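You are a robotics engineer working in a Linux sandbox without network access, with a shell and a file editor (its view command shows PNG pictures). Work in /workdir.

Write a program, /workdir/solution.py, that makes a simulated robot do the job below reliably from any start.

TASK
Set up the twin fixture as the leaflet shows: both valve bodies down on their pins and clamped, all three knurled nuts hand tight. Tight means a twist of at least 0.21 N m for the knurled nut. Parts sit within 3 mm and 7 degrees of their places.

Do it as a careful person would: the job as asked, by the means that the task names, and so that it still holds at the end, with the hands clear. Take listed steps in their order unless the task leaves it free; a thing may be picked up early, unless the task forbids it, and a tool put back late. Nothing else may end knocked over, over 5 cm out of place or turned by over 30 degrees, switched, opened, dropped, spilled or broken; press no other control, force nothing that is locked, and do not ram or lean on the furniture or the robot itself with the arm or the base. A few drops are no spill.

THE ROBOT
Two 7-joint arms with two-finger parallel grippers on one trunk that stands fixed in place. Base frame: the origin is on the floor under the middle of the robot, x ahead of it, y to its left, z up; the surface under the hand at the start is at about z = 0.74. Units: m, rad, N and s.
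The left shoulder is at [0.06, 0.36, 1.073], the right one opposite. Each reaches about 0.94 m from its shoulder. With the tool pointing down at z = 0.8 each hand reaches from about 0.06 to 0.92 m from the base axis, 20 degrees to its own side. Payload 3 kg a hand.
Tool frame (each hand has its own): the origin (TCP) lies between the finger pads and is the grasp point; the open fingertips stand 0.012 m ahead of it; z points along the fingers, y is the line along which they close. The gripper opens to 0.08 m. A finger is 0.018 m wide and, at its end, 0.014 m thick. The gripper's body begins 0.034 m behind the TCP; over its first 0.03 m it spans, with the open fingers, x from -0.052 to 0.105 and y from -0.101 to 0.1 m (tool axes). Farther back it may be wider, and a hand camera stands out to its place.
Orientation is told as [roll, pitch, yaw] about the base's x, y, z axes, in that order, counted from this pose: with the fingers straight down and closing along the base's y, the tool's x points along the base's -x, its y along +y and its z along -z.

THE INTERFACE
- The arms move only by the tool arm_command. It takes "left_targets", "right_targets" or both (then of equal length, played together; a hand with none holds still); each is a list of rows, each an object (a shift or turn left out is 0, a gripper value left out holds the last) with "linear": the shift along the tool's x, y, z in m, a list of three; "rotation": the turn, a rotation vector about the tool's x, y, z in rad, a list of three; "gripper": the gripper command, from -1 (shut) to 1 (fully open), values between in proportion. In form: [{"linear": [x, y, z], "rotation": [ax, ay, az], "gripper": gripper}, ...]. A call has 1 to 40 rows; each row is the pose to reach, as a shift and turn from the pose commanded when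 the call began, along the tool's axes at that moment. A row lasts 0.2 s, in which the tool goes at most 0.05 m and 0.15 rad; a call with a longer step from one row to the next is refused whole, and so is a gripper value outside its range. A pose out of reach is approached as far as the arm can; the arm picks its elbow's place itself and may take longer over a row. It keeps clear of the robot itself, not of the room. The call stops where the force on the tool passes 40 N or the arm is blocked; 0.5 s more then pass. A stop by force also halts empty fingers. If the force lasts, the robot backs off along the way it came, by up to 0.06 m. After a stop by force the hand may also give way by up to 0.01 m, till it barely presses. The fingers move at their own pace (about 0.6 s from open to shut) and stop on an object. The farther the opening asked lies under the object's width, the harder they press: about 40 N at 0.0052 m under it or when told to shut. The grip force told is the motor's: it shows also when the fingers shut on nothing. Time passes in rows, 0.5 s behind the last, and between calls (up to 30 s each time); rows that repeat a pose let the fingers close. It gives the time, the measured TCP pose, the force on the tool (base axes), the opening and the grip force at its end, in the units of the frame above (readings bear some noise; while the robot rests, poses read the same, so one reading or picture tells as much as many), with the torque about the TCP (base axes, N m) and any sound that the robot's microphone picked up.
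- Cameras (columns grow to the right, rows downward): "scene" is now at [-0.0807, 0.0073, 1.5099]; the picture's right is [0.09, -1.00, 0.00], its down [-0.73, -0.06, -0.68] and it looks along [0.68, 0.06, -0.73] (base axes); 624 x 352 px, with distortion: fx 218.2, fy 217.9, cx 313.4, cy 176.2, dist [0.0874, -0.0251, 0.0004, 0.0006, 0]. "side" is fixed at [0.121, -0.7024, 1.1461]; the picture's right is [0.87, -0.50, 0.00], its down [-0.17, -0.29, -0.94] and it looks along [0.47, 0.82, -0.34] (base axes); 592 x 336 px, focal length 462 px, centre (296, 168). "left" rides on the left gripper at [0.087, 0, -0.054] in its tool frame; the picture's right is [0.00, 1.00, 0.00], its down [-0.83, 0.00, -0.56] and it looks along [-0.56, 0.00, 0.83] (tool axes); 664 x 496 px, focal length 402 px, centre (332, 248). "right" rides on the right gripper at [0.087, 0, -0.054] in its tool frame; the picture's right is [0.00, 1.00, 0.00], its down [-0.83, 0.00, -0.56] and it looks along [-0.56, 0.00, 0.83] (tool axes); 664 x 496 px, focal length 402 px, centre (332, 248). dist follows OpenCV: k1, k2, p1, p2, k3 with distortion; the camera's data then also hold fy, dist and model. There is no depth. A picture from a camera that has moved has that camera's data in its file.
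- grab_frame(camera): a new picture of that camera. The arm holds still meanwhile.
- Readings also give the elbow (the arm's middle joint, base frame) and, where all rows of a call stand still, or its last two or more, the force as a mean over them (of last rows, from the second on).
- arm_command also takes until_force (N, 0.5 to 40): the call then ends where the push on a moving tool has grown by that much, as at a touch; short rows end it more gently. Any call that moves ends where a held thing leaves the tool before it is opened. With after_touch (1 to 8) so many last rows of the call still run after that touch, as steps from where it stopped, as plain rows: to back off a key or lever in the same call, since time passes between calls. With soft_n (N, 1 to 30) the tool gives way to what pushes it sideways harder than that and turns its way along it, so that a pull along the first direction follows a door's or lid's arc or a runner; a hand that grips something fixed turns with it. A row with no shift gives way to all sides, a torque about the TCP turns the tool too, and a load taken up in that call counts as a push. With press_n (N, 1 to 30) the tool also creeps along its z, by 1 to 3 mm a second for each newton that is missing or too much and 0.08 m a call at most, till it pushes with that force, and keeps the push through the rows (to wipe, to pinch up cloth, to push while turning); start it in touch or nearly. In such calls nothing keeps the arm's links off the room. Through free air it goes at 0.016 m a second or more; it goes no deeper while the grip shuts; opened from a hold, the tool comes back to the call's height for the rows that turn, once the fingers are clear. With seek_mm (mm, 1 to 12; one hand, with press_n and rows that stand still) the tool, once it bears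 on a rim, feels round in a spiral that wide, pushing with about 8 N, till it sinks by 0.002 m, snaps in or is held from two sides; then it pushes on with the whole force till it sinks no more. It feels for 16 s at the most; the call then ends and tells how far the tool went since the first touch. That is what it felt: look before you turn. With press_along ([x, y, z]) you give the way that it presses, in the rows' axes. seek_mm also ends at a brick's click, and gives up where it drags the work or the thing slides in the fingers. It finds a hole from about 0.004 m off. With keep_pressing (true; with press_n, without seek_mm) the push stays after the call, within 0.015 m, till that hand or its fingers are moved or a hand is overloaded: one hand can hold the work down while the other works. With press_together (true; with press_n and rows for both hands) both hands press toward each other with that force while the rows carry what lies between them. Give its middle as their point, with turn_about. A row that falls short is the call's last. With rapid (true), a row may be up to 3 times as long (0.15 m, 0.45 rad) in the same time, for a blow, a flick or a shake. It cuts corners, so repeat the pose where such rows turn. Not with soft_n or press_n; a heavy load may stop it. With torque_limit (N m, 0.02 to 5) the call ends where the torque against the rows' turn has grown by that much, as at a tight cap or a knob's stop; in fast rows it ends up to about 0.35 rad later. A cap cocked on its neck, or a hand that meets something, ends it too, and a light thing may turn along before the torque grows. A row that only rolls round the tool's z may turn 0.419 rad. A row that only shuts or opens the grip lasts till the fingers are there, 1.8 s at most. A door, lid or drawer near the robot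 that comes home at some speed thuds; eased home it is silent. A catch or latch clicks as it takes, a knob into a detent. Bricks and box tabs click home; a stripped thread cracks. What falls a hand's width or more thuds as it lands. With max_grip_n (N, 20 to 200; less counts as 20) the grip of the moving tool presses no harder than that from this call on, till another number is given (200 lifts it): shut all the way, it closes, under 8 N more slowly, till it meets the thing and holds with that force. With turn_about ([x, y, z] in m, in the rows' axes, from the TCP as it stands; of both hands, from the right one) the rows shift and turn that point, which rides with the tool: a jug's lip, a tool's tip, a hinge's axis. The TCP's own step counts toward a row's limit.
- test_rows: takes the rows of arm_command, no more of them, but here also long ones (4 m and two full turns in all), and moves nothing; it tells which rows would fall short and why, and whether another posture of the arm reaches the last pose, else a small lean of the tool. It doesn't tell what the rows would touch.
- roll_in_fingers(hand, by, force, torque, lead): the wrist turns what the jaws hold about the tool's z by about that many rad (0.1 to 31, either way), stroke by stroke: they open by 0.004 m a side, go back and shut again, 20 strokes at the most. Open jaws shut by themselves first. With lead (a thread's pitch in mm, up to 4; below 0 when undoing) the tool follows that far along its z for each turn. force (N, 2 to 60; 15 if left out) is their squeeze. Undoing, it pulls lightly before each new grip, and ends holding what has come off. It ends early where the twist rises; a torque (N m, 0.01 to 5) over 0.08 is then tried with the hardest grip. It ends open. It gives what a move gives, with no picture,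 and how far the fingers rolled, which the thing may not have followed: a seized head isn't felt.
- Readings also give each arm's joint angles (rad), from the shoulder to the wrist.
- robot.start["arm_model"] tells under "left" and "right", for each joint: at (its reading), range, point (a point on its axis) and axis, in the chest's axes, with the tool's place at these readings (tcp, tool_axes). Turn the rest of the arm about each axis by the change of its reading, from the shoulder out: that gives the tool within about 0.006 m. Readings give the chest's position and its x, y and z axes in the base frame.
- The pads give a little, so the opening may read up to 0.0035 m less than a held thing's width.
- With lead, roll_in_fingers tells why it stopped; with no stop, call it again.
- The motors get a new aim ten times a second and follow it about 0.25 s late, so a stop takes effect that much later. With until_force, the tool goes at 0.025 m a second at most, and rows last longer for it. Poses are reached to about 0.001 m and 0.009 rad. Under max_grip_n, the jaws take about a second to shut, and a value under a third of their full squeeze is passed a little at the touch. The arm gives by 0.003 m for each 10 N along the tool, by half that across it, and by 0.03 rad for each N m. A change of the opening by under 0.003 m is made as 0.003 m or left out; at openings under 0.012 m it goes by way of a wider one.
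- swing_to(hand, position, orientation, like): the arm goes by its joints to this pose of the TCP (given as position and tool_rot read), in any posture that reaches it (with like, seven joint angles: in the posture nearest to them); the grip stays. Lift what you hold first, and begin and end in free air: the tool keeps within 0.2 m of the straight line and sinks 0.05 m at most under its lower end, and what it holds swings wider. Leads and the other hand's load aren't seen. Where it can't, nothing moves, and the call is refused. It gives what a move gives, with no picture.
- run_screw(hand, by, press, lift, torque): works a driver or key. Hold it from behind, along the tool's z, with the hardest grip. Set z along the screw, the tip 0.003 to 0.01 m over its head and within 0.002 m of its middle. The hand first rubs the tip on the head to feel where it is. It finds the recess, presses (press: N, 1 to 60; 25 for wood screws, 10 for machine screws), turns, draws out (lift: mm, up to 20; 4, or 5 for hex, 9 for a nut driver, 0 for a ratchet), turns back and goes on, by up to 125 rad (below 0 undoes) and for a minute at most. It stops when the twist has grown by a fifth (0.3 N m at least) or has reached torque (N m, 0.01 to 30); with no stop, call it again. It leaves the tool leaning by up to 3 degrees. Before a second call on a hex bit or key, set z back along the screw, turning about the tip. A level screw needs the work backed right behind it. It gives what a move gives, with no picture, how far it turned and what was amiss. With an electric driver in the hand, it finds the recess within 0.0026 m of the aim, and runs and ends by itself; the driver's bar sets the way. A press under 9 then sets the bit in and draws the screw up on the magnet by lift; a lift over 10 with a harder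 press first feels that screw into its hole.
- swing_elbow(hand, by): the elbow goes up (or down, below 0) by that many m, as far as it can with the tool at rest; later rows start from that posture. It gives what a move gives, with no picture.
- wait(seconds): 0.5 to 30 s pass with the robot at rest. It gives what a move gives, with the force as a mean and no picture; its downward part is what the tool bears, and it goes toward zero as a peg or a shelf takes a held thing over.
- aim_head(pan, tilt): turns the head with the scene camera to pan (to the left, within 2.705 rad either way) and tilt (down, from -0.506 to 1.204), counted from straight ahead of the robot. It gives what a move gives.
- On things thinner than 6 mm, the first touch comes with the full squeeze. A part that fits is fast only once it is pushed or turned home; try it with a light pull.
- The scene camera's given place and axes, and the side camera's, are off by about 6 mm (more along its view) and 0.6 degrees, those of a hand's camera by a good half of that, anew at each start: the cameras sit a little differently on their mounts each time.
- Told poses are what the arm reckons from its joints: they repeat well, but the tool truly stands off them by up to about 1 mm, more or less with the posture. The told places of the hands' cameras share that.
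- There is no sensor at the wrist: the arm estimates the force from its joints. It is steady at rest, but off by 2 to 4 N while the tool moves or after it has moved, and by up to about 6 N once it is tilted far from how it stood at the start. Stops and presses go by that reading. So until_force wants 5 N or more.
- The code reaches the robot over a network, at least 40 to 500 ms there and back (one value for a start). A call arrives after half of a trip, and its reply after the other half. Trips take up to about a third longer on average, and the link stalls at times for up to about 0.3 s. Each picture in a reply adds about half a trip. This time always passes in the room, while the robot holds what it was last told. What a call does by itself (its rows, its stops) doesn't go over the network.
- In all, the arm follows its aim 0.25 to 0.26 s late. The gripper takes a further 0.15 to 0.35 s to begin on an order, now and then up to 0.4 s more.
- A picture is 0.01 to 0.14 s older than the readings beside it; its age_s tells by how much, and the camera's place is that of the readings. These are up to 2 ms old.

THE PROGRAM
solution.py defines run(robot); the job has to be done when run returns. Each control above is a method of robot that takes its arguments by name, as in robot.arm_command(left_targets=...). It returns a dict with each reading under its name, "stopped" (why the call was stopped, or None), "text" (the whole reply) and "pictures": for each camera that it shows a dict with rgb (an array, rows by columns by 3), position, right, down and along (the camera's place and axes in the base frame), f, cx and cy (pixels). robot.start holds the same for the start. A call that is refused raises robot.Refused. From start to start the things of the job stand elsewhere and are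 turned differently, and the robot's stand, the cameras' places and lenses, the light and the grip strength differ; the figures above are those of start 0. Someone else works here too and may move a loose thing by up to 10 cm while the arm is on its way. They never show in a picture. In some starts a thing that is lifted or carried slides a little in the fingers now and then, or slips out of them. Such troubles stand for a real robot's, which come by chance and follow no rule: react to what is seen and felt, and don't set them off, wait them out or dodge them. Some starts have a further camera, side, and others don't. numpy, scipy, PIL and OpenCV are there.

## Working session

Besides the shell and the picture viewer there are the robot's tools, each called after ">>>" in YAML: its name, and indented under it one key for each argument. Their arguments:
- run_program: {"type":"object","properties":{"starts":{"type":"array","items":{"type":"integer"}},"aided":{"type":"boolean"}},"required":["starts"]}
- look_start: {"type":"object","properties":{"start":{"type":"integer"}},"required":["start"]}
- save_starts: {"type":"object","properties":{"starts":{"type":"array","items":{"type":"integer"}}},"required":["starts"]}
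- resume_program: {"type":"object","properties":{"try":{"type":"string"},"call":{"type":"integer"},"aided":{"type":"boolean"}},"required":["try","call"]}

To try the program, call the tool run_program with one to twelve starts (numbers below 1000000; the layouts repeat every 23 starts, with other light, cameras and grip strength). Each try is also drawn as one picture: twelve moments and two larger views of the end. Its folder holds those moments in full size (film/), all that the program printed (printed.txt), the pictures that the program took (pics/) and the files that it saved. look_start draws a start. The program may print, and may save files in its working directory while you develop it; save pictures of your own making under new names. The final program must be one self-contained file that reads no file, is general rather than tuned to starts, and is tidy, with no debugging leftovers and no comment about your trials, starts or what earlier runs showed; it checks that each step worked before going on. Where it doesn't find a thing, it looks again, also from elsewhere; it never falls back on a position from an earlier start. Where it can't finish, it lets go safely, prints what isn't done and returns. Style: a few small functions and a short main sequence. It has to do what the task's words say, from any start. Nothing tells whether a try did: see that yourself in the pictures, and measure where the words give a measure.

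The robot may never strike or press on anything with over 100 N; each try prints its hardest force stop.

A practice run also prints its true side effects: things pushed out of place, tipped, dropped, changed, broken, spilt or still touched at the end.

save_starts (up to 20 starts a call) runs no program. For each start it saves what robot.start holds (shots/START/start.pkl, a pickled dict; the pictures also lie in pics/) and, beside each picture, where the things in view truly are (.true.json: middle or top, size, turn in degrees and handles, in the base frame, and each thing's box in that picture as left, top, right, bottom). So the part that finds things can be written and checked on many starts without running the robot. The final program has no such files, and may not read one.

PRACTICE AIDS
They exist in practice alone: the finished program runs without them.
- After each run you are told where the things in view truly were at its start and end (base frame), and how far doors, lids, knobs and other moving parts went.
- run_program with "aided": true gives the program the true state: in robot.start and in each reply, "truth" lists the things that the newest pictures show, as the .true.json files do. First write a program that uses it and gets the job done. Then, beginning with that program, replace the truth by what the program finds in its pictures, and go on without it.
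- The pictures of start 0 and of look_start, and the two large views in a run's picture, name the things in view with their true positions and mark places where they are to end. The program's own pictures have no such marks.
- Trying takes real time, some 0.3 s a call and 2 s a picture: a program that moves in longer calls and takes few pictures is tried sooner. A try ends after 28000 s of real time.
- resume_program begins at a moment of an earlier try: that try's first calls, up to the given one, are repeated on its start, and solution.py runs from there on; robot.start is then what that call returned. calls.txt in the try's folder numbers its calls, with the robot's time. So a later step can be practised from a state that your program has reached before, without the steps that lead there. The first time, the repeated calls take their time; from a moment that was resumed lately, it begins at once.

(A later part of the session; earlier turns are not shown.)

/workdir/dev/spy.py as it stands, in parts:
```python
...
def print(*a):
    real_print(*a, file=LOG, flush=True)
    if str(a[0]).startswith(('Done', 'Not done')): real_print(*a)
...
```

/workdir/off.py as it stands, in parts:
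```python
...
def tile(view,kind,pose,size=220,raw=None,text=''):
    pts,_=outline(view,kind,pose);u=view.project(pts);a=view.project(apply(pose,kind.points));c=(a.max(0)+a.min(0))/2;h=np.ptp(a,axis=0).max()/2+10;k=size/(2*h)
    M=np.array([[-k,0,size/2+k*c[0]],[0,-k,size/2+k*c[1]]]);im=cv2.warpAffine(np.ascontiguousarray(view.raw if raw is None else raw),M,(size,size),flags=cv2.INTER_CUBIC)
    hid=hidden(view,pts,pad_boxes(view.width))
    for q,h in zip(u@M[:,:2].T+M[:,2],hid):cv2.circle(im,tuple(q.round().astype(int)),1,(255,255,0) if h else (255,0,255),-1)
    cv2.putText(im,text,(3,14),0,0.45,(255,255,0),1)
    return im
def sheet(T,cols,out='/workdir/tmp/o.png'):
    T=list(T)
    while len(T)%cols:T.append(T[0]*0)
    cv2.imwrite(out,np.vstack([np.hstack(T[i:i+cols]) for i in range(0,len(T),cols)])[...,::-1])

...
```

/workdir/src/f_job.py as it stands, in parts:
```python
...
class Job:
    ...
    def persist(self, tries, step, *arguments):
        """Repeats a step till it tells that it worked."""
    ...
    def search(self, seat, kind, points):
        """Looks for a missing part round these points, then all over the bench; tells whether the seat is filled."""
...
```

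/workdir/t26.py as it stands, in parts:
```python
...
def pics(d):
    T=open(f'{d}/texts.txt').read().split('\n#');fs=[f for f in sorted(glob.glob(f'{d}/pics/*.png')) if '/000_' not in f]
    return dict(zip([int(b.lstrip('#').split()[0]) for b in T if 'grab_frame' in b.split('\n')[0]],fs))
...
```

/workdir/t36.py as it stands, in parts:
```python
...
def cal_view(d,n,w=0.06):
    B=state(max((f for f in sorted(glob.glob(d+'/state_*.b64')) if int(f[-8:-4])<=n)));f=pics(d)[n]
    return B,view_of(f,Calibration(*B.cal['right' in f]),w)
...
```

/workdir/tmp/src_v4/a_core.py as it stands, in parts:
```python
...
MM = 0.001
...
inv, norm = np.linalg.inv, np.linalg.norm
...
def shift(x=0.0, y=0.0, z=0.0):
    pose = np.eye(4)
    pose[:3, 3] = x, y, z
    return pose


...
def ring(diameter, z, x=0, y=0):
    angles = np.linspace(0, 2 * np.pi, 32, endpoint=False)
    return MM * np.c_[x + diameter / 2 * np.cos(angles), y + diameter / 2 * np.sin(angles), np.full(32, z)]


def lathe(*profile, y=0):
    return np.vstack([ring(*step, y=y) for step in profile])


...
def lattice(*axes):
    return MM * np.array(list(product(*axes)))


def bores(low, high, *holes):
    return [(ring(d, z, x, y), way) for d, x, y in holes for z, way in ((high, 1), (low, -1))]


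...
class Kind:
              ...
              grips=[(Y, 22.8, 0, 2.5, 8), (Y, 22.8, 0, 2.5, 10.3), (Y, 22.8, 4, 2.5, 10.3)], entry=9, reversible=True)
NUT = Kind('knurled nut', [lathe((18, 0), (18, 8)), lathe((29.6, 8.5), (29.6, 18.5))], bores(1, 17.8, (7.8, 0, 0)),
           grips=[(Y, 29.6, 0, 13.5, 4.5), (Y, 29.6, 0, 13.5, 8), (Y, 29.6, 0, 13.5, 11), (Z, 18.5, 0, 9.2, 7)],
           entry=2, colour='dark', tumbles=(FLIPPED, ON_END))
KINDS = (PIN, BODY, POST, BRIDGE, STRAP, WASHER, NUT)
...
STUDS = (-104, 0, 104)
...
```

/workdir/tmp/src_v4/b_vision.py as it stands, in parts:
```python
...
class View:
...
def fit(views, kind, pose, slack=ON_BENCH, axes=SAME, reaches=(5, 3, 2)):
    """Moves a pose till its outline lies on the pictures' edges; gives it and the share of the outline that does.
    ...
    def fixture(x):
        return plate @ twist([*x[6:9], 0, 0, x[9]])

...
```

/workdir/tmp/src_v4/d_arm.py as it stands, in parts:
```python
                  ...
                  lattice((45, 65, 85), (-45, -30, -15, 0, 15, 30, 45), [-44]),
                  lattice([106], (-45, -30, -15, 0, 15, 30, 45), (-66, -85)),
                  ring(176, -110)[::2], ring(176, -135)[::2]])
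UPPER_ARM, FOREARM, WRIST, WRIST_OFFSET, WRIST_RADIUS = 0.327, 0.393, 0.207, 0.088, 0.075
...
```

```bash
cd /workdir; cat src/e_plan.py
```

```text
# ---------------------------------------------------------------- planning

JAW = np.array([[-10.2, -34], [10.2, -34], [10.2, 13.2], [-10.2, 13.2]], np.float32)      # mm, with a margin
EASY = 4                    # the cost of a move that needs no second thought
PLAY = 12 * MM              # how much wider than a part the fingers open round it


@dataclass(eq=False)
class Move:
    """A part's way from one place to another in one grip."""
    cost: float
    hand: Hand
    part: Part
    goal: Part
    held: np.ndarray        # the part's pose in the tool's frame
    width: float
    take: np.ndarray        # the tool's poses at both ends
    give: np.ndarray
    rough: bool = False     # the part may turn as the fingers shut


@cache
def holds(kind):
    """The ways to hold a part: the tool's poses on it, the widths between the pads, and costs."""
    found = []
    for (rank, (axis, width, x, z, depth)), turned, pitch in product(enumerate(kind.grips), spins(2 if kind.symmetry else 1), range(-180, 180, 5)):
        tool = shift(x * MM, 0, z * MM) @ axis @ turned @ turn(y=np.radians(pitch)) @ DOWN @ shift(z=-depth * MM)
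        solids = [apply(inv(tool), solid) for solid in kind.solids]
        wider = [hull(solid[:, ::2]) for solid in solids if abs(solid[:, 1]).max() > (width / 2 + 0.3) * MM]
        if np.vstack(solids)[:, 2].min() > -30 * MM and not any(cv2.intersectConvexConvex(w / MM, JAW)[0] for w in wider):
            found.append((tool, width * MM, 0.4 * rank))
    return [np.array(column) for column in zip(*found)]


@cache
def variants(kind, fineness=24):
    """The turns that leave a part as it is."""
    turns = spins(kind.symmetry or fineness)
    return np.vstack([turns, turns @ about(kind.middle, turn(y=np.pi))]) if kind.reversible else turns


def crowding(hand, poses, widths, maps):
    """How near the hand comes to other things at these grips; infinite where it meets them."""
    openings = np.minimum(widths + PLAY, OPEN)
    (fingers, rest), (roomy, _) = (hand.room(poses, openings, heights, maps) for heights in (maps.tight, maps.roomy))
    cost = 3 * np.exp(-rest.clip(0) / (8 * MM)) + np.exp(-fingers.clip(0) / MM) + 0.7 * (roomy < 0)
    return np.where((fingers > 0.4 * MM) & (rest > 2 * MM), cost, np.inf)


def blinded(poses, part, maps):
    """Whether something stands between the camera and the part's foot as the hand nears these grips."""
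    eyes = lattice([87], (-18, 18), [-74]) @ poses[:, :3, :3].swapaxes(1, 2) + poses[:, None, :3, 3]
    line = np.linspace(part.foot, eyes, 21)[4:]
    return (line[..., 2] < maps.tight[cells(line)]).any((0, 2))


def grips(hand, part, maps):
    """For each way to hold a part where it is, the best pose of the tool and its cost."""
    tools, widths, costs = holds(part.kind)
    poses = part.pose @ variants(part.kind) @ tools[:, None]
    cost = hand.strain(poses) + costs[:, None]
    able = np.isfinite(cost)
    cost[able] += crowding(hand, poses[able], widths[able.nonzero()[0]], maps) + 1.2 * blinded(poses[able], part, maps)
    best = np.arange(len(tools)), cost.argmin(1)
    return poses[best], cost[best]


def stopovers(bench, maps, part, seat):
    """Free spots on the bench and on the fixture's rim where a part can be set down on its way."""
    def free(points, margin):
        level = (abs(maps.tight - points[0, 2]) < 2 * MM) & bench.area
        return points[cv2.distanceTransform(level.astype(np.uint8), cv2.DIST_L2, 3)[cells(points)] * CELL > margin]

    size = norm(part.kind.points[:, :2], axis=1).max()
    spots = free(apply(bench.fixture, lattice(range(-200, 121, 40), range(-480, 481, 40), [-20])), size + 35 * MM)
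    spots = spots[np.argsort(norm(spots - seat.middle, axis=1) + 0.5 * norm(spots - part.middle, axis=1))][:32:2]
    rim = np.vstack([lattice((-44, 44), (-120, -50, 50, 120), [0]), lattice((-20, 20), (-150, 150), [0])])
    return [*spots, *free(apply(bench.fixture, rim), min(size, 10 * MM))]


def link(hands, start, goal, options, level):
    """The best move between two places; level asks for a grip along the part's axis."""
    tools, widths, _ = holds(start.kind)
    moves = []
    for hand in hands:
        (takes, first), (gives, second) = options(hand, start), options(hand, goal)
        cost = np.where(level & (tools[:, 2, 2] > -0.999), np.inf, first + second)
        best = cost.argmin()
        moves.append(Move(cost[best], hand, start, goal, inv(tools[best]), widths[best], takes[best], gives[best]))
    return min(moves, key=lambda move: move.cost)


def plan(bench, hands, part, seat, detour):
    """The best move of a part to its seat or, as a detour, to a stopover that turns it upright or brings it within reach."""
    kind, maps = part.kind, bench.heights(without=part)
    options = cache(lambda hand, place: grips(hand, place, maps))
    if not detour:
        return link(hands, part, seat, options, kind is NUT)

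    def by_way_of(stop):
        move = link(hands, part, stop, options, False)
        move.cost += np.inf if gaps(stop.pose, kind.cloud, maps.roomy) < -MM else 50 * (stop.middle[2] - bench.z)
        choice = sum(np.isfinite(options(hand, stop)[1]).mean() for hand in hands)
        move.cost += 1 + min(link(hands, stop, seat, options, kind is NUT).cost, 100 - 50 * choice + 50 * stop.distance(seat))
        return move

    spots = stopovers(bench, maps, part, seat)
    for rest in sorted((SAME, *kind.tumbles), key=lambda rest: -round(rest[2, 2])):
        turns = spins(1 if kind.symmetry == 0 and abs(rest[2, 2]) > 0.9 else 8)
        move = min((by_way_of(Part(kind, resting(kind, spin @ rest, spot))) for spot in spots for spin in turns), key=lambda move: move.cost)
        if np.isfinite(move.cost):
            break
    return move


def pull_clear(bench, hand, part):
    """The best move that pinches a hemmed-in part any way that fits and takes it to open bench."""
    maps, points = bench.heights(without=part), np.vstack(part.solids)
    above = part.foot + [0, 0, max(14 * MM, np.ptp(points[:, 2]) - 25 * MM)]
    takes = np.array([shift(*above) @ spin @ DOWN @ shift(off * MM) for spin in spins(36) for off in range(-12, 13, 3)])
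    widths = 2 * abs((points - above) @ takes[:, :3, 1].T).max(0)
    cost = 40 + hand.strain(takes) + 3 * blinded(takes, part, maps) + 250 * norm(takes[:, :3, 3] - above, axis=1)
    cost += sum(crowding(hand, takes, share * widths, maps) for share in (0, 0.5, 1)) + np.where(widths < OPEN - 6 * MM, 0, np.inf)
    moves = []
    for spot in stopovers(bench, maps, part, part)[:16]:
        way = shift(*spot - part.foot)
        total = cost + hand.strain(way @ takes) + crowding(hand, way @ takes, widths, maps) + 20 * norm(spot - part.foot)
        best, goal = total.argmin(), Part(part.kind, way @ part.pose)
        moves.append(Move(total[best], hand, part, goal, inv(takes[best]) @ part.pose, widths[best], takes[best], way @ takes[best], True))
    return min(moves, key=lambda move: move.cost)


def cheapest(moves):
    return min((move for move in moves if move and np.isfinite(move.cost)), key=lambda move: move.cost, default=None)


def rough_move(bench, hands, parts):
    return cheapest(pull_clear(bench, hand, part) for hand, part in product(hands, parts))


def next_move(bench, hands, parts, seat):
    """The first easy move among these parts, else the best one, else one that clears a neighbour away."""
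    moves = []
    for detour, part in product((False, True), parts):
        moves.append(plan(bench, hands, part, seat, detour))
        if moves[-1].cost < EASY + 3 * detour:
            return cheapest(moves)
    hemmed_in = [part for part in parts if bench.heights(without=part).wide[cells(part.foot)] > part.foot[2] + 5 * MM]
    moves.append(rough_move(bench, hands, hemmed_in))
    neighbours = [(other.distance(part), other) for part, other in product(parts, bench.loose) if other is not part]
    for distance, other in sorted(neighbours, key=lambda entry: entry[0]):
        if distance < 0.1 and not cheapest(moves):
            moves.append(plan(bench, hands, other, other, True))
    return cheapest(moves)
```

```bash
cd /workdir; cat src/f_job.py
```

```text
# ---------------------------------------------------------------- handling a part

HOVER = 60 * MM
PITCH = 1.25                                # mm, of the studs' thread
SNUG, TIGHT, AMPLE = 0.22, 0.26, 0.46       # N m: to run a nut down to, to accept with a margin, to stop at
PECKS = [SAME] * 2 + [shift(radius * MM * np.sin(angle), radius * MM * np.cos(angle)) @ turn(z=0.017 * np.sin(2 * angle))
                      for radius, angle in product((0.8, 1.7), np.radians((180, 0, 120, 300, 240, 60)))]


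def locate(bench, hand, part):
    """Looks at a part from close by and gives it as it truly lies."""
    view = hand.look()
    seeds = [Part(part.kind, shift(*offset) @ part.pose) for offset in lattice(range(-6, 7, 3), range(-6, 7, 3), [0])]
    for found in vote([view], [bench.sightings(view, seeds)]):
        if found.matches(part, 12 * MM):
            bench.forget(part)
            bench.loose.append(found)
            return found
    raise Failed('it is not where it was seen')


def in_hand(view, kind, held):
    """Where a part sits in the fingers, in which it may have slid, and whether it shows there at all."""
    axes, expected = turn(z=yaw_of(view.tool)), Part(kind, view.tool @ held)
    part = Part(kind, *fit([view], kind, expected.pose, (MM, 0.4 * MM, 0.3 * MM, 0.01, 0.02, 0.01), axes))
    if part.score < 0.55 or not part.matches(expected, 1.2 * MM, 0.04):
        slides = [shift(z=-down * MM) @ view.tool @ turn(y=tilt) @ held for down, tilt in product((0, 3, 6), (-0.15, 0, 0.15))]
        fits = [Part(kind, *fit([view], kind, pose, (0.5 * MM, 0.4 * MM, 3 * MM, 0.01, 0.1, 0.01), axes)) for pose in slides]
        part = max([part] + [slid for slid in fits if slid.score > 0.55], key=lambda other: other.score - 20 * other.distance(expected))
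    return inv(view.tool) @ part.pose if part.score > 0.4 else held, part.score > 0.3


def seated(view, seat):
    part = Part(seat.kind, *fit([view], seat.kind, seat.pose, (2 * MM, 2 * MM, 0.4 * MM, 0.01, 0.01, 0.03), reaches=(6, 3, 2)))
    return view.sees(seat.middle) and part.score > 0.45 and part.matches(seat, 2.5 * MM, 0.1)


def pick(bench, move):
    """Takes a part; gives the tool's pose where it did."""
    hand = move.hand
    hand.travel(raised(move.take, HOVER), bench.heights(), opening=move.width + 30 * MM)
    part = locate(bench, hand, move.part)
    take = min(part.pose @ variants(part.kind, 180) @ inv(move.held), key=lambda pose: apart(pose, move.take))
    if apart(take, move.take) > 3 * MM and np.isinf(crowding(hand, raised(take, 2.5 * MM), move.width, bench.heights(without=part))):
        raise Failed('something is in the way')
    hand.move(raised(take, 40 * MM), opening=move.width + PLAY)
    if hand.feel(take, step=5 * MM) and not move.rough:
        raise Failed('the fingers met something')
    hand.grip(0)
    if move.rough and hand.width > 4 * MM:
        move.width = hand.width
    if not hand.holds(move.width):
        raise Failed('the grip missed')
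    bench.forget(part)
    return take


def put(bench, move, give, entry):
    """Brings the held part down where the tool's pose says, feeling round for its seat if need be."""
    hand, kind, held, goal = move.hand, move.part.kind, move.held, give @ move.held
    hand.travel(raised(give, entry + 12 * MM), bench.heights(), apply(held, kind.cloud))
    for count, peck in enumerate(PECKS if entry else PECKS[:1]):
        held, shows = (held, True) if move.rough else in_hand(hand.look(), kind, held)
        if entry and not shows and (count or kind is NUT):
            raise Failed('it has slid too far in the fingers')
        give = about(goal[:3, 3], peck) @ goal @ inv(held)
        hand.feel(raised(give, hand.pose[2, 3] - give[2, 3]), raised(give, -3 * MM))
        if not hand.holds(move.width):
            raise Failed('it slipped out of the fingers')
        if hand.reading[2, 3] < give[2, 3] + 2.5 * MM:
            return
        hand.move(raised(hand.pose, 5 * MM))
    raise Failed('it would not go down')


def let_go(hand):
    hand.grip(hand.width + PLAY)
    hand.move(raised(hand.pose, HOVER), step=20 * MM)


def run_down(hand):
    """Spins the nut between the fingers till it bears."""
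    for _ in range(4):
        if hand.note(hand.robot.roll_in_fingers(hand=hand.name, by=31, torque=SNUG, lead=PITCH)):
            return


def twist_after(hand, roll):
    """Rolls the wrist a little and gives the twist that it then feels."""
    hand.move(hand.pose @ turn(z=roll))
    return hand.torque[2]


def nip_up(hand, width):
    """Turns the nut with the whole grip, stroke by stroke; gives the most twist that it bore over five steps."""
    most = 0.0
    for back in (-0.05, -0.1, -0.1):
        idle = np.mean([twist_after(hand, back) for _ in range(8)])
        hand.grip(0)
        felt = [0.0] * 4
        while most < AMPLE and len(felt) < 24 and hand.holds(width):
            felt.append(twist_after(hand, 0.04) - idle)
            most = max(most, np.mean(felt[-5:]))
        hand.grip(width + PLAY)
        if most >= AMPLE:
            break
    return most


def carry(bench, move, final):
    """Takes a part to its goal; if that fails it is laid back where it was."""
    hand, kind = move.hand, move.part.kind
    take = pick(bench, move)
    try:
        put(bench, move, move.give, final * kind.entry * MM)
    except Failed:
        if hand.holds(move.width):
            hand.shunned.append(move.give)
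            put(bench, move, take, 0)
        raise
    if not final:
        bench.loose.append(move.goal)
    elif kind is NUT:
        run_down(hand)
    let_go(hand)


# ---------------------------------------------------------------- the job

TOUR = ((0.47, 0.5, 0.3), (0.7, 0.48, 0.2), (0.7, 0.17, 0.2), (0.47, 0.15, 0.3))     # x, y to the arm's side, pitch
CLOSE_UPS = ((-0.35, 0), (0.05, 0.8), (0.3, -0.3), (0.05, -1.5))                      # pitch, yaw
PLATE_TOP = 0.76


class Job:
    def __init__(self, robot):
        self.hands, self.errors = [Hand(robot, 'left'), Hand(robot, 'right')], (Failed, robot.Refused)
        self.hand, self.bench, self.placed, self.mishaps, self.asides = self.hands[0], None, [], [], cycle((0, 0.03, 0.06))

    def persist(self, tries, step, *arguments):
        """Repeats a step till it tells that it worked."""
        for _ in range(tries):
            try:
                if step(*arguments):
                    return True
            except self.errors as why:
                print(f'{step.__name__}: {why}')
        return False

    def go(self, hand, pose):
        """Takes an empty hand to a pose, or as far above it as clears the bench."""
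        if self.bench is None:
            hand.move(pose, opening=OPEN)
        else:
            maps = self.bench.heights()
            hand.travel(raised(pose, max(20 * MM - min(hand.room(pose, OPEN, maps.roomy, maps)), 0)), maps, opening=OPEN)

    def park(self, hand):
        if apart(hand.pose, hand.home) > 0.01:
            self.go(hand, hand.home)
        return True

    def use(self, hand):
        """Gets the other arm out of this one's way."""
        self.hand = hand
        self.park(self.hands[hand is self.hands[0]])

    def visit(self, hand, poses):
        """Takes a picture from each pose."""
        self.use(hand)
        views = []
        for pose in poses:
            self.go(hand, pose)
            views.append(hand.look())
        return views

    def tour(self, aside):
        """Each hand's pictures of its half of the bench."""
        return {hand: self.visit(hand, [tool_pose((x - aside, (y - aside) * hand.side, 1.1), 0, pitch) for x, y, pitch in TOUR])
                for hand in self.hands}

    def survey(self):
        """Finds the fixture, calibrates both cameras on it and maps the bench."""
        aside = next(self.asides)
        views = self.tour(aside)
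        plate, holes = max((find_plate(view, PLATE_TOP) for view in sum(views.values(), [])), key=lambda entry: entry[1])
        if holes < 5:
            raise Failed('the fixture is not in sight')
        found = {}
        for hand in reversed(self.hands):
            point = plate[:3, 3] + [0, 0.03 * hand.side, 0]
            views[hand] += self.visit(hand, [hand.lookout(point, 0.265 + aside, *angles) for angles in CLOSE_UPS])
            found[hand] = solve_mount(views[hand], plate)
        fixture = found[self.hands[0]][1]
        for hand, (mount, plate) in found.items():
            hand.calibrate(mount, fixture @ inv(plate), views[hand], fixture)
        self.bench = Bench(fixture, sum(views.values(), []), self.placed)
        return True

    def search(self, seat, kind, points):
        """Looks for a missing part round these points, then all over the bench; tells whether the seat is filled."""
        for point in points:
            if self.bench.lacks(kind):
                hand = min(self.hands, key=lambda hand: norm(point - hand.shoulder) - 0.15 * (hand is self.hand))
                views = self.visit(hand, [hand.lookout(np.r_[point[:2], PLATE_TOP], 0.26, 0.35, yaw) for yaw in (0.5, -0.5, -1.5)])
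                if sum(seated(view, seat) for view in views) > 1:
                    return True
                self.bench.notice(views)
        if self.bench.lacks(kind):
            self.bench = Bench(self.bench.fixture, sum(self.tour(next(self.asides)).values(), []), self.placed)
        return False

    def choose(self, goal):
        """The next move toward a seat that the arm is known to be able to make, if there is one."""
        def troubles(part):
            return sum(part.matches(other, 15 * MM) for other in self.mishaps)

        parts = sorted(self.bench.of(goal.kind), key=lambda part: (troubles(part), part.middle[1]))
        stubborn = [part for part in parts[:1] if troubles(part) % 3 == 2]
        while move := rough_move(self.bench, self.hands, stubborn) or next_move(self.bench, self.hands, parts, goal):
            self.use(move.hand)
            way = [raised(move.take, HOVER), move.take, raised(move.take, HOVER), raised(move.give, HOVER), move.give]
            if move.hand.reaches(*way):
                break
            move.hand.shunned.append(move.give if move.hand.reaches(*way[:2]) else move.take)
        return move

    def recover(self, move, seat):
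        """Sets down what the hand still holds and finds out where the part is."""
        hand = move.hand
        self.mishaps.append(move.part)
        hand.shunned.append(move.take)
        self.bench.forget(move.part)
        if hand.holds(move.width):
            hand.feel(raised(hand.pose, -0.2), step=5 * MM)
        let_go(hand)
        return self.search(seat, move.part.kind, [hand.pose[:3, 3], seat.middle])

    def install(self, seat):
        """Makes one move toward a seat; tells whether the seat is filled."""
        goal, parts = Part(seat.kind, raised(seat.pose, LET_GO.get(seat.kind, 0))), self.bench.of(seat.kind)
        move = self.choose(goal)
        if move is None:
            for hand in self.hands:
                hand.shunned.clear()
            self.bench.forget(*parts)
            return self.search(seat, seat.kind, [part.middle for part in parts + [seat]])
        try:
            carry(self.bench, move, move.goal is goal)
        except self.errors as why:
            print(f'{move.part.kind.name}: {why}')
            return self.recover(move, seat)
        if move.goal is not goal:
            return False
        return seated(move.hand.look(), seat) or self.search(seat, seat.kind, [seat.middle]) or self.bench.lacks(seat.kind)

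    def tighten(self, seat):
        """Tightens a nut that has been run down; tells whether it is tight."""
        maps = self.bench.heights(without=seat)
        move = link(self.hands, seat, seat, lambda hand, place: grips(hand, place, maps), True)
        if np.isinf(move.cost):
            raise Failed('the nut is out of reach')
        hand = move.hand
        self.use(hand)
        hand.travel(raised(move.take, 30 * MM), self.bench.heights(), opening=move.width + PLAY)
        hand.feel(move.take, step=5 * MM)
        try:
            tight = nip_up(hand, move.width) >= TIGHT
            if not tight:
                run_down(hand)
        finally:
            let_go(hand)
        return tight and seated(hand.look(), seat)

    def set_up(self):
        """Does the leaflet's steps in their order; tells how that went."""
        if not self.persist(3, self.survey):
            return 'Not done: the fixture and the leaflet were not found.'
        seats = [Part(kind, self.bench.fixture @ shift(0, y * MM, z * MM) @ turn(z=yaw)) for kind, y, z, yaw in STEPS]
        for seat in seats:
            if not self.persist(16, self.install, seat):
                return 'Not done, still to be seated: ' + ', '.join(left.kind.name for left in seats[len(self.placed):])
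            self.placed.append(seat)
        for hand in self.hands:
            hand.shunned.clear()
        loose = sum(not self.persist(3, self.tighten, seat) for seat in seats if seat.kind is NUT)
        return f'Not done: {loose} of the nuts did not come tight.' if loose else 'Done: all parts are seated and the nuts are tight.'


def run(robot):
    job = Job(robot)
    print(job.set_up())
    for hand in job.hands:
        job.persist(2, job.park, hand)
```

```bash
cd /workdir; cat t37.py; cat t36.py; cat t35.py; cat dev/spy.py; cat off.py | head -60; cat brief.py
```

```text
from t36 import *
from multiprocessing import Pool
E=[]
for d in sorted(glob.glob('runs/01[56]_*')):
    k=None
    for l in open(d+'/log.txt'):
        m=re.match(r'#(\d+) t\d+ ([a-z ]+?) (ROUGH )?(STOPOVER )?(left|right) c.*? \((.*?)\)',l)
        if m and 'nut' in m[2]:E.append((d,int(m[1]),np.array(eval(m[6]))))
base=list(NUT.marks)
V=[base]+[base+[(ring(D,Z),1),(ring(17.6,0.2),-1)] for D,Z in ((29.0,18.8),(28.4,19),(29.4,18.5))]
def one(e):
    d,n,at=e;n=min(k for k in pics(d) if k>n);B,v=cal_view(d,n);p=min(B.of(NUT),key=lambda p:norm(p.middle[:2]-at[:2]));o=[]
    for marks in V:
        NUT.marks=marks
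        for rest in (SAME,FLIPPED):
            o.append(max(sighting(v,NUT,resting(NUT,rest,np.r_[p.middle[:2]+o_[:2],B.z])).score for o_ in lattice(range(-6,7,3),range(-6,7,3),[0])))
    return o
if __name__=='__main__':
    R=np.array(Pool(2).map(one,E));R=R[R[:,0]>0.2];print(len(R));print(np.percentile(R,[0,5,25,50,100],axis=0));print((R[:,::2]-R[:,1::2]).min(0))
from t16 import *
from t26 import pics
import re
def cal_view(d,n,w=0.06):
    B=state(max((f for f in sorted(glob.glob(d+'/state_*.b64')) if int(f[-8:-4])<=n)));f=pics(d)[n]
    return B,view_of(f,Calibration(*B.cal['right' in f]),w)
if __name__=='__main__':
  T=[]
  for d,n in (('runs/016_start40',305),('runs/016_start40',309),('runs/016_start32',422),('runs/015_start3',274)):
    B,v=cal_view(d,n);p=min(B.of(NUT),key=lambda p:norm(v.project(p.middle)[0]-[332,230]))
    T.append(tile(v,NUT,raised(p.pose,1),330,text='raw') if 0 else cv2.resize(v.raw[tuple(slice(int(c-h),int(c+h)) for c,h in zip(v.project(p.middle)[0][::-1],[np.ptp(v.project(apply(p.pose,NUT.points)),axis=0).max()/2+10]*2))][::-1,::-1],(330,330),interpolation=cv2.INTER_CUBIC))
    for rest in (SAME,FLIPPED):
        S=[sighting(v,NUT,resting(NUT,rest,np.r_[p.middle[:2]+o[:2],B.z])) for o in lattice(range(-9,10,3),range(-9,10,3),[0])];s=max(S,key=lambda s:s.score)
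        T.append(tile(v,NUT,s.pose,330,text=f'{s.score:.2f} col {colour_match(v,s):.2f}'))
    T.append(tile(v,NUT,s.pose,330,raw=np.repeat(v.masks['dark'][...,None]*200,3,2)))
  sheet(T,4)
# t35.py cols run:call ... montage of the pictures at/after those calls
from t26 import *
fs=[]
for a in sys.argv[2:]:
    d,n=a.split(':');P=pics('runs/'+d);fs.append(P[min(k for k in P if k>=int(n))])
os.system(f'python3 mm.py {sys.argv[1]} {1 if int(sys.argv[1])<3 else 0.7} '+' '.join(fs))


# ---- DEV ONLY
import pickle, time, traceback, zlib, base64
np.set_printoptions(suppress=True, linewidth=200, precision=1)
class Spy:
    def __init__(s, robot):
        s.r = robot; s.start = robot.start; s.Refused = robot.Refused; s.n = 0; s.clock = 0; s.f = open('texts.txt', 'w'); s.truth = []; s.pics = 0; s.tw = []
    def __getattr__(s, name):
        def f(**kw):
            s.n += 1
            o = getattr(s.r, name)(**kw)
            s.last = o; s.clock = o.get('clock', s.clock); s.truth = o.get('truth', s.truth)
            opts = {k: (len(v) if k.endswith('targets') else v) for k, v in kw.items()}
            s.f.write(f'#{s.n} {name} {opts}\n{o["text"]}\n'); s.f.flush()
            h = 'left' if 'left_targets' in kw or kw.get('hand') == 'left' else 'right'
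            if name == 'arm_command': s.tw.append('|%.0f|' % o[h + '_finger_force'] if 'max_grip_n' in kw else '%.0f' % (100 * o[h + '_wrist_torque'][2]))
            if name == 'roll_in_fingers': say('   roll', np.array(o[h + '_position']) * 1e3, o.get('fingers rolled'), o.get('strokes'), o['stopped'])
            elif name == 'test_rows' and 'fall short' in o['text']: say('   test:', o['text'][:200])
            elif o['stopped'] and 'as was asked' not in o['stopped']: say('   STOP', np.array(o[h + '_position']) * 1e3, o[h + '_width'], o['stopped'])
            for k in o:
                if 'sound' in k or 'heard' in k: say('   SOUND', k, o[k])
            return o
        return f
def six(p): return np.r_[p[:3, 3] * 1000, np.degrees(rotvec(p))]
LOG = open('log.txt', 'w'); real_print = print
def print(*a):
    real_print(*a, file=LOG, flush=True)
    if str(a[0]).startswith(('Done', 'Not done')): real_print(*a)
def say(*a): print(f'#{SPY.n} t{SPY.clock:.0f}', *a)
def desc(h, p): return f'({p[0,3]:.3f},{p[1,3]:.3f},{p[2,3]-.74:.3f}) y{np.degrees(wrap(yaw_of(p))):.0f} p{np.degrees(np.arctan2(p[2,0],-p[2,2])):.0f} st{h.stretch(p):.3f} w{wrap(yaw_of(p)-h.bearing(p)):.1f}'
def true_near(part):
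    T = [t for t in SPY.truth if part.kind.name.split()[-1] in t['name'] and part.kind.name.split()[0] in t['name'] and norm(np.array(t['centre']) - part.middle) < 0.03]
    return ' true ' + str([((np.array(t['centre']) - part.middle) * 1e3, t.get('yaw'), t.get('tilt')) for t in T]) if T else ''
def hook(name, after=None, before=None, owner=None):
    old = getattr(owner, name) if owner else globals()[name]
    def new(*a, **k):
        if before: before(*a, **k)
        r = old(*a, **k)
        if after: after(r, *a, **k)
        return r
    new.__name__ = name
    setattr(owner, name, new) if owner else globals().__setitem__(name, new)
def dump_state(job):
    B = job.bench; pk = lambda L: [(KINDS.index(p.kind), p.pose, p.score) for p in L]
    d = dict(B.__dict__, loose=pk(B.loose), placed=pk(B.placed), cal=[(h.calibration.mount, h.calibration.base, h.calibration.bench_colour) for h in job.hands])
    open(f'state_{SPY.n:04d}.b64', 'wb').write(base64.b64encode(zlib.compress(pickle.dumps(d))))
hook('carry', before=lambda b, m, final: say(f'{m.part.kind.name} {"" if final else "ROUGH STOPOVER " if m.rough else "STOPOVER "}{m.hand.name} c{m.cost:.1f} w{m.width*1e3:.0f}', desc(m.hand, m.take), '->', desc(m.hand, m.give)))
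hook('locate', lambda r, b, h, p: say('   located', (r.middle - p.middle) * 1e3, f'{np.degrees(r.lean(p)):.1f}deg sc {r.score:.2f}', 'loose', len(b.loose), true_near(r)))
hook('in_hand', lambda R, v, k, held: (r := R[0]) is None or say('   in hand', (Part(k, v.tool @ r).middle - Part(k, v.tool @ held).middle) * 1e3, np.degrees(rotvec(r @ inv(held))), f'sc {fit([v], k, v.tool @ r, (0,) * 6, reaches=(2,))[1]:.2f} w {v.width*1e3:.1f}', true_near(Part(k, v.tool @ r))))
hook('seated', lambda r, v, s: say('   seated', r, *(lambda p, sc: ((p[:3, 3] - s.pose[:3, 3]) * 1e3, round(sc, 2)))(*fit([v], s.kind, s.pose, (2 * MM, 2 * MM, 0.4 * MM, 0.01, 0.01, 0.03), reaches=(6, 3, 2))), true_near(s)))
hook('feel', lambda r, h, *c, **k: (len(c) > 1 or r) and say('   feel', r, (h.reading[:3, 3] - c[-1][:3, 3]) * 1e3 - [0, 0, 3 * (len(c) > 1)], 'F', SPY.last[h.name + '_force']), owner=Hand)
hook('choose', before=lambda j, g: dump_state(j), owner=Job)
hook('search', lambda r, j, s, k, p: say('   search ->', r, [(p.middle * 1e3, round(float(p.score), 2), round(p.pose[2, 2])) for p in j.bench.of(k)], 'TRUE', [(t['centre'], t.get('tilt')) for t in SPY.truth if k.name in t['name']]), owner=Job)
hook('survey', lambda r, j, *a: say('survey', six(j.bench.fixture), [six(h.calibration.mount) for h in j.hands], six(j.hands[1].calibration.base), 'leaflet', len(j.bench.leaflet), [(k.name[:4], len(j.bench.of(k))) for k in KINDS]), owner=Job)
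hook('nip_up', lambda r, h, w: say(f'   twist {r:.2f}', ' '.join(SPY.tw)), before=lambda h, w: setattr(SPY, 'tw', []))
real_run = run
def run(robot):
    global SPY
    SPY = Spy(robot)
    try: real_run(SPY)
    finally: say('end')
import pickle,glob,time,json,sys,os
for f in sorted(glob.glob('/workdir/src/[a-e]_*.py')): exec(compile(open(f).read(),f,'exec'))
np.set_printoptions(suppress=True,linewidth=170,precision=2)
def truth(s):
    T={}
    for c in ('scene','left','right','side'):
        for t in json.load(open(f'/workdir/shots/{s%23}/pics/000_{c}.true.json'))['things']:T[tuple(t['centre'])]=t
    return list(T.values())
def load(s):
    cache=f'/workdir/tmp/cal2_{s}.pkl'
    L=pickle.load(open(sorted(glob.glob(f'/workdir/runs/*_start{s}/log.pkl'))[0],'rb'))
    V=[View(p,0.08,Calibration(SAME,SAME)) for n,t,o,p in L]
    for v,(n,t,o,p) in zip(V,L):v.arm=n;v.tag=t;v.raw=p['rgb']
    if not os.path.exists(cache):
        plate=max((find_plate(v,0.76) for v in V[:8]),key=lambda e:e[1])[0]
        pickle.dump({n:solve_mount([v for v in V if v.arm==n],plate) for n in('left','right')},open(cache,'wb'))
    cal=pickle.load(open(cache,'rb'))
    for n in('left','right'):
        c=Calibration(cal[n][0],cal['left'][1]@inv(cal[n][1]));W=[v for v in V if v.arm==n]
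        for v in W:v.correct(c)
        c.bench_colour=bench_colour(W,cal['left'][1])
        for v in W:v.correct(c)
    return V,cal
def tile(view,kind,pose,size=220,raw=None,text=''):
    pts,_=outline(view,kind,pose);u=view.project(pts);a=view.project(apply(pose,kind.points));c=(a.max(0)+a.min(0))/2;h=np.ptp(a,axis=0).max()/2+10;k=size/(2*h)
    M=np.array([[-k,0,size/2+k*c[0]],[0,-k,size/2+k*c[1]]]);im=cv2.warpAffine(np.ascontiguousarray(view.raw if raw is None else raw),M,(size,size),flags=cv2.INTER_CUBIC)
    hid=hidden(view,pts,pad_boxes(view.width))
    for q,h in zip(u@M[:,:2].T+M[:,2],hid):cv2.circle(im,tuple(q.round().astype(int)),1,(255,255,0) if h else (255,0,255),-1)
    cv2.putText(im,text,(3,14),0,0.45,(255,255,0),1)
    return im
def sheet(T,cols,out='/workdir/tmp/o.png'):
    T=list(T)
    while len(T)%cols:T.append(T[0]*0)
    cv2.imwrite(out,np.vstack([np.hstack(T[i:i+cols]) for i in range(0,len(T),cols)])[...,::-1])

def pic(path):
    d=json.load(open(path[:-4]+'.json'));d['rgb']=cv2.imread(path)[...,::-1].copy();return d
def view_of(path,cal=Calibration(SAME,SAME),width=0.08):
    p=pic(path);v=View(p,width,cal);v.raw=p['rgb'];return v
import sys,re,os
# anomalies only
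for d in sys.argv[1:]:
    print('=====',d);last=None;shown=None;pecks=0
    for l in open(f'{d}/log.txt' if os.path.exists(f'{d}/log.txt') else f'{d}/printed.txt'):
        l=l.rstrip();t=re.sub(r'^#\d+ t\d+ ','',l);bad=False
        if not t.startswith('   ') and '->' in t and l.startswith('#'):
            last=l;pecks=0
            if 'STOPOVER' in t or float(re.search(r' c([\d.]+)',t)[1])>4:print(l);shown=l
            continue
        v=[float(x) for x in re.findall(r'-?\d+\.\d*',t)]
        if t.startswith('   located'):bad=max(map(abs,v[:3]))>5 or v[4]<0.5
        elif t.startswith('   in hand'):bad=max(map(abs,v[:3]))>2.6 or max(map(abs,v[3:6]))>2 or v[6]<0.55
        elif t.startswith('   feel'):bad=v[2]>1.5 or (v[2]<-1.5 and 'washer' not in last)
        elif t.startswith('   seated'):bad=('False' in t and 'true' in t) or ('True' in t and v[3]<0.5)
        elif t.startswith('   roll'):bad=not(t.endswith('None') or 'asked' in t)
        elif t.startswith('survey'):l=l[:40]+l[l.index('leaflet'):];bad=True
        elif t.startswith('   twist'):l=l[:l.index('twist')+10]+f' strokes {l.count("|0|")} '+str(re.findall(r'\|(\d\d)\|',l)[:1]);bad=True
        elif t.startswith('   search'):l=l[:l.index('TRUE')][:150];bad=True
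        elif 'STOP [' in t and 'left the tool' in t:l=l[:l.index(']')+1]+' SLIP';bad=True
        elif 'left the tool' in t:bad=False
        else:bad=True
        if bad:
            if last and shown!=last and not t.startswith(('end','Done','Not','   twist')):print(last);shown=last
            print(re.sub(r' +',' ',l.replace('array','').replace('; the commanded pose is now the measured one',''))[:230])
```

```bash
cd /workdir; cat t33.py; cat t26.py; ls runs | tail -30; cat build.sh
```

```text
# rebuild the bench from the survey pictures of runs and compare with truth
from t16 import *
from t26 import pics
from multiprocessing import Pool
def survey(d):
    f=sorted(glob.glob(d+'/state_*.b64'))[0];B0=state(f);n=int(f[-8:-4]);P=pics(d)
    ks=[k for k in sorted(P) if k<=n][-16:]
    V=[view_of(P[k],Calibration(*B0.cal['right' in P[k]])) for k in ks]
    return V,B0
def one(d):
    V,B0=survey(d);t0=time.time();B=Bench(B0.fixture,V,[]);s=int(d.split('start')[1]);T=truth(s);o=f'{d[5:]} {time.time()-t0:.0f}s {[len(B.of(k)) for k in KINDS]}'
    for p in B.loose:
        t=min(T,key=lambda t:norm(np.array(t['centre'])-p.middle));e=(np.array(t['centre'])-p.middle)*1e3
        if 3.5<norm(e)<20 or abs(e[2])>2.5 and norm(e)<20 or p.score<0.5:o+=f'\n    {p.kind.name[:6]} sc {p.score:.2f} z {p.middle[2]*1e3:.0f} err {e.round(1)} {t["name"]}'
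    m=np.maximum(B.ground,relief(B.solids()));im=cv2.applyColorMap(np.clip(np.sqrt(np.clip(m-B.z,0,1))*900,0,255).astype(np.uint8),cv2.COLORMAP_JET)
    im[abs(B.ground-B.z-RACK)<1e-4]=255
    im=im[::-1,::-1][60:460,120:820].copy();cv2.putText(im,d[5:],(5,390),0,1,(255,255,255),2)
    return o,cv2.resize(im,(490,280),interpolation=cv2.INTER_AREA)[...,::-1]
if __name__=='__main__':
    R=Pool(2).map(one,sys.argv[1:]);print('\n'.join(r[0] for r in R));sheet([r[1] for r in R],3)
from off import *
import re
C=pickle.load(open('tmp/cal3.pkl','rb'))
def pics(d):
    T=open(f'{d}/texts.txt').read().split('\n#');fs=[f for f in sorted(glob.glob(f'{d}/pics/*.png')) if '/000_' not in f]
    return dict(zip([int(b.lstrip('#').split()[0]) for b in T if 'grab_frame' in b.split('\n')[0]],fs))
def view_at(d,f,w):
    arm='left' if 'left' in f else 'right';x,pl=C[d,arm][:2];return view_of(f,Calibration(twist(x[:6]),C[d,'left'][1]@inv(pl)),w)
if __name__=='__main__':
  for d in ['runs/014_start'+s for s in sys.argv[1:]]:
    P=pics(d);L=open(d+'/printed.txt').read().splitlines();fx=C[d,'left'][1];print(d);first=False
    for i,l in enumerate(L):
        if re.match(r'#\d+ t\d+ [a-z].* -> ',l):name=l.split(' c')[0][:40]+(' c'+l.split(' c')[1][:12] if 'clamp' in l else '');first='STOPOVER' not in l
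        if 'in hand' in l and first:
            first=False;v=view_at(d,P[int(l.split()[0][1:])],float(re.search(r' w ([\d.]+)',l)[1])*MM)
            p,s=fit([v],PLATE,fx,(1.5*MM,1.5*MM,0,0,0,0));e=edges(v,PLATE,p,2)
            n=0
            while i+2*n<len(L) and 'in hand' in L[i+2*n]:n+=1
            print(f'  {name:42s}',((p-fx)[:2,3]*1e3).round(1),f'sc {s:.2f} n {len(e[3])} pecks {n}')
014_start21
014_start3
014_start4
014_start5
014_start7
014_start9
015_start1
015_start11
015_start12
015_start13
015_start15
015_start18
015_start19
015_start20
015_start22
015_start3
015_start7
015_start8
016_start24
016_start25
016_start29
016_start30
016_start32
016_start33
016_start36
016_start40
016_start41
016_start42
016_start43
016_start45
#!/bin/bash
# usage: build.sh dev/x.py  (dev build) | build.sh (final)
cd /workdir
if [ -z "$1" ]; then cat src/[a-f]_*.py > solution.py; else cat src/[a-f]_*.py dev/spy.py "$@" > solution.py; fi
python3 -m py_compile solution.py && wc -l solution.py
```

```bash
cd /workdir; cp -r src tmp/src_v5
python3 - <<'E'
import re
p='src/a_core.py';s=open(p).read()
s=s.replace("""NUT = Kind('knurled nut', [lathe((18, 0), (18, 8)), lathe((29.6, 8.5), (29.6, 18.5))], bores(1, 17.8, (7.8, 0, 0)),
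""","""NUT = Kind('knurled nut', [lathe((18, 0), (18, 8)), lathe((29.6, 8.5), (29.6, 18.5))],
           [(ring(28.4, 19), 1), (ring(17.6, 0.2), -1)] + bores(1, 17.8, (7.8, 0, 0)),
""")
open(p,'w').write(s)
p='src/d_arm.py';s=open(p).read()
s=s.replace("""                  lattice([106], (-45, -30, -15, 0, 15, 30, 45), (-66, -85)),
""","""                  lattice([95], (-45, -30, -15, 0, 15, 30, 45), [-49]),
                  lattice([106], (-45, -30, -15, 0, 15, 30, 45), (-66, -85)),
""")
open(p,'w').write(s)
p='src/f_job.py';s=open(p).read()
s=s.replace("0.22, 0.26, 0.46","0.22, 0.25, 0.46").replace("self.persist(3, self.tighten","self.persist(4, self.tighten")
open(p,'w').write(s)
E
cat > t38.py <<'E'
# nut model on seated / in-hand pictures: old vs new marks
from t36 import *
from multiprocessing import Pool
new=list(NUT.marks);old=new[2:]
E=[]
for d in sorted(glob.glob('runs/016_*')):
    cur=None
    for l in open(d+'/log.txt'):
        m=re.match(r'#(\d+) t\d+ ([a-z ]+?) (ROUGH )?(STOPOVER )?(left|right) c.*? \((.*?)\).*-> \((.*?)\)',l)
        if m:cur=(m[2],m[4],np.array(eval(m[7])))
        if cur and 'nut' in cur[0] and not cur[1] and l.startswith('#'):
            n=int(l.split()[0][1:])
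            if '   seated' in l:E.append((d,n,'seated',0.045,'True' in l.split('seated')[1][:7]))
            if '   in hand' in l:E.append((d,n,'hand',0.0293,float(re.search(r'sc ([\d.]+)',l)[1])))
def one(e):
    d,n,what,w,was=e
    if n not in pics(d):return None
    B,v=cal_view(d,n,w);o=[]
    for marks in (old,new):
        NUT.marks=marks
        if what=='seated':
            seats=[B.fixture@shift(0,y*MM,47*MM) for y in STUDS];s=min(seats,key=lambda s:norm(v.tool[:2,3]-s[:2,3]))
            p,sc=fit([v],NUT,s,(2*MM,2*MM,0.4*MM,0.01,0.01,0.03),reaches=(6,3,2));o+=[sc,*((p-s)[:3,3]*1e3)]
        else:
            s=shift(*v.tool[:3,3]-[0,0,0.018]);p,sc=fit([v],NUT,s,(MM,MM,2*MM,0.01,0.01,0.01));o+=[sc,*((p-s)[:3,3]*1e3)]
    return what,was,o
if __name__=='__main__':
    R=[r for r in Pool(2).map(one,E) if r]
    for what in ('seated','hand'):
        A=np.array([r[2] for r in R if r[0]==what and r[1]]);print(what,len(A));print(np.percentile(A,[0,5,25,50,75,95,100],axis=0))
E
time python3 t38.py
```

```text
seated 74
[[ 0.5  -1.17 -1.   -0.31  0.48 -1.04 -0.88 -0.43]
 [ 0.52 -0.88 -0.72 -0.28  0.59 -0.65 -0.62 -0.37]
 [ 0.6  -0.35 -0.33 -0.19  0.68 -0.25 -0.27 -0.3 ]
 [ 0.62 -0.09 -0.   -0.13  0.71  0.01  0.02 -0.23]
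 [ 0.65  0.13  0.48 -0.1   0.74  0.14  0.36 -0.19]
 [ 0.71  0.42  1.59 -0.04  0.77  0.33  1.47 -0.09]
 [ 0.75  0.98  2.3   0.09  0.81  0.89  2.32  0.16]]
hand 36
[[ 0.64 -0.41 -0.86 -1.43  0.46 -0.21 -1.23 -1.01]
 [ 0.7  -0.2  -0.53 -0.63  0.66 -0.15 -0.55 -0.9 ]
 [ 0.78 -0.05 -0.19 -0.16  0.77  0.    0.04 -0.5 ]
 [ 0.82  0.    0.    0.23  0.81  0.06  0.25 -0.07]
 [ 0.84  0.09  0.31  0.52  0.83  0.16  0.47  0.2 ]
 [ 0.88  0.29  0.64  0.82  0.86  0.41  0.95  0.43]
 [ 0.9   0.43  0.79  1.16  0.87  0.72  1.2   0.88]]
real	0m4.801s
user	0m7.893s
sys	0m0.714s
```

```bash
cd /workdir; cat > t39.py <<'E'
from t38 import *
R=[(one(e),e) for e in E if e[2]=='hand'];R=[r for r in R if r[0]]
R.sort(key=lambda r:r[0][2][4]-r[0][2][0]);T=[]
for r,e in R[:3]+R[-1:]:
    d,n,what,w,was=e;B,v=cal_view(d,n,w);print(e,np.round(r[2],2))
    for marks in (old,new):
        NUT.marks=marks;s=shift(*v.tool[:3,3]-[0,0,0.018]);p,sc=fit([v],NUT,s,(MM,MM,2*MM,0.01,0.01,0.01));T.append(tile(v,NUT,p,330,text=f'{sc:.2f}'))
sheet(T,4)
E
python3 t39.py
```

```text
('runs/016_start30', 326, 'hand', 0.0293, 0.57) [ 0.75  0.43 -0.48 -1.43  0.46  0.    0.13 -0.65]
('runs/016_start41', 256, 'hand', 0.0293, 0.89) [ 0.87  0.13 -0.27  0.15  0.79  0.16 -0.55 -0.14]
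('runs/016_start40', 295, 'hand', 0.0293, 0.83) [ 0.84  0.14  0.61 -0.47  0.77  0.32  1.11 -0.9 ]
('runs/016_start43', 359, 'hand', 0.0293, 0.77) [0.76 0.06 0.14 0.59 0.83 0.07 0.46 0.3 ]
```

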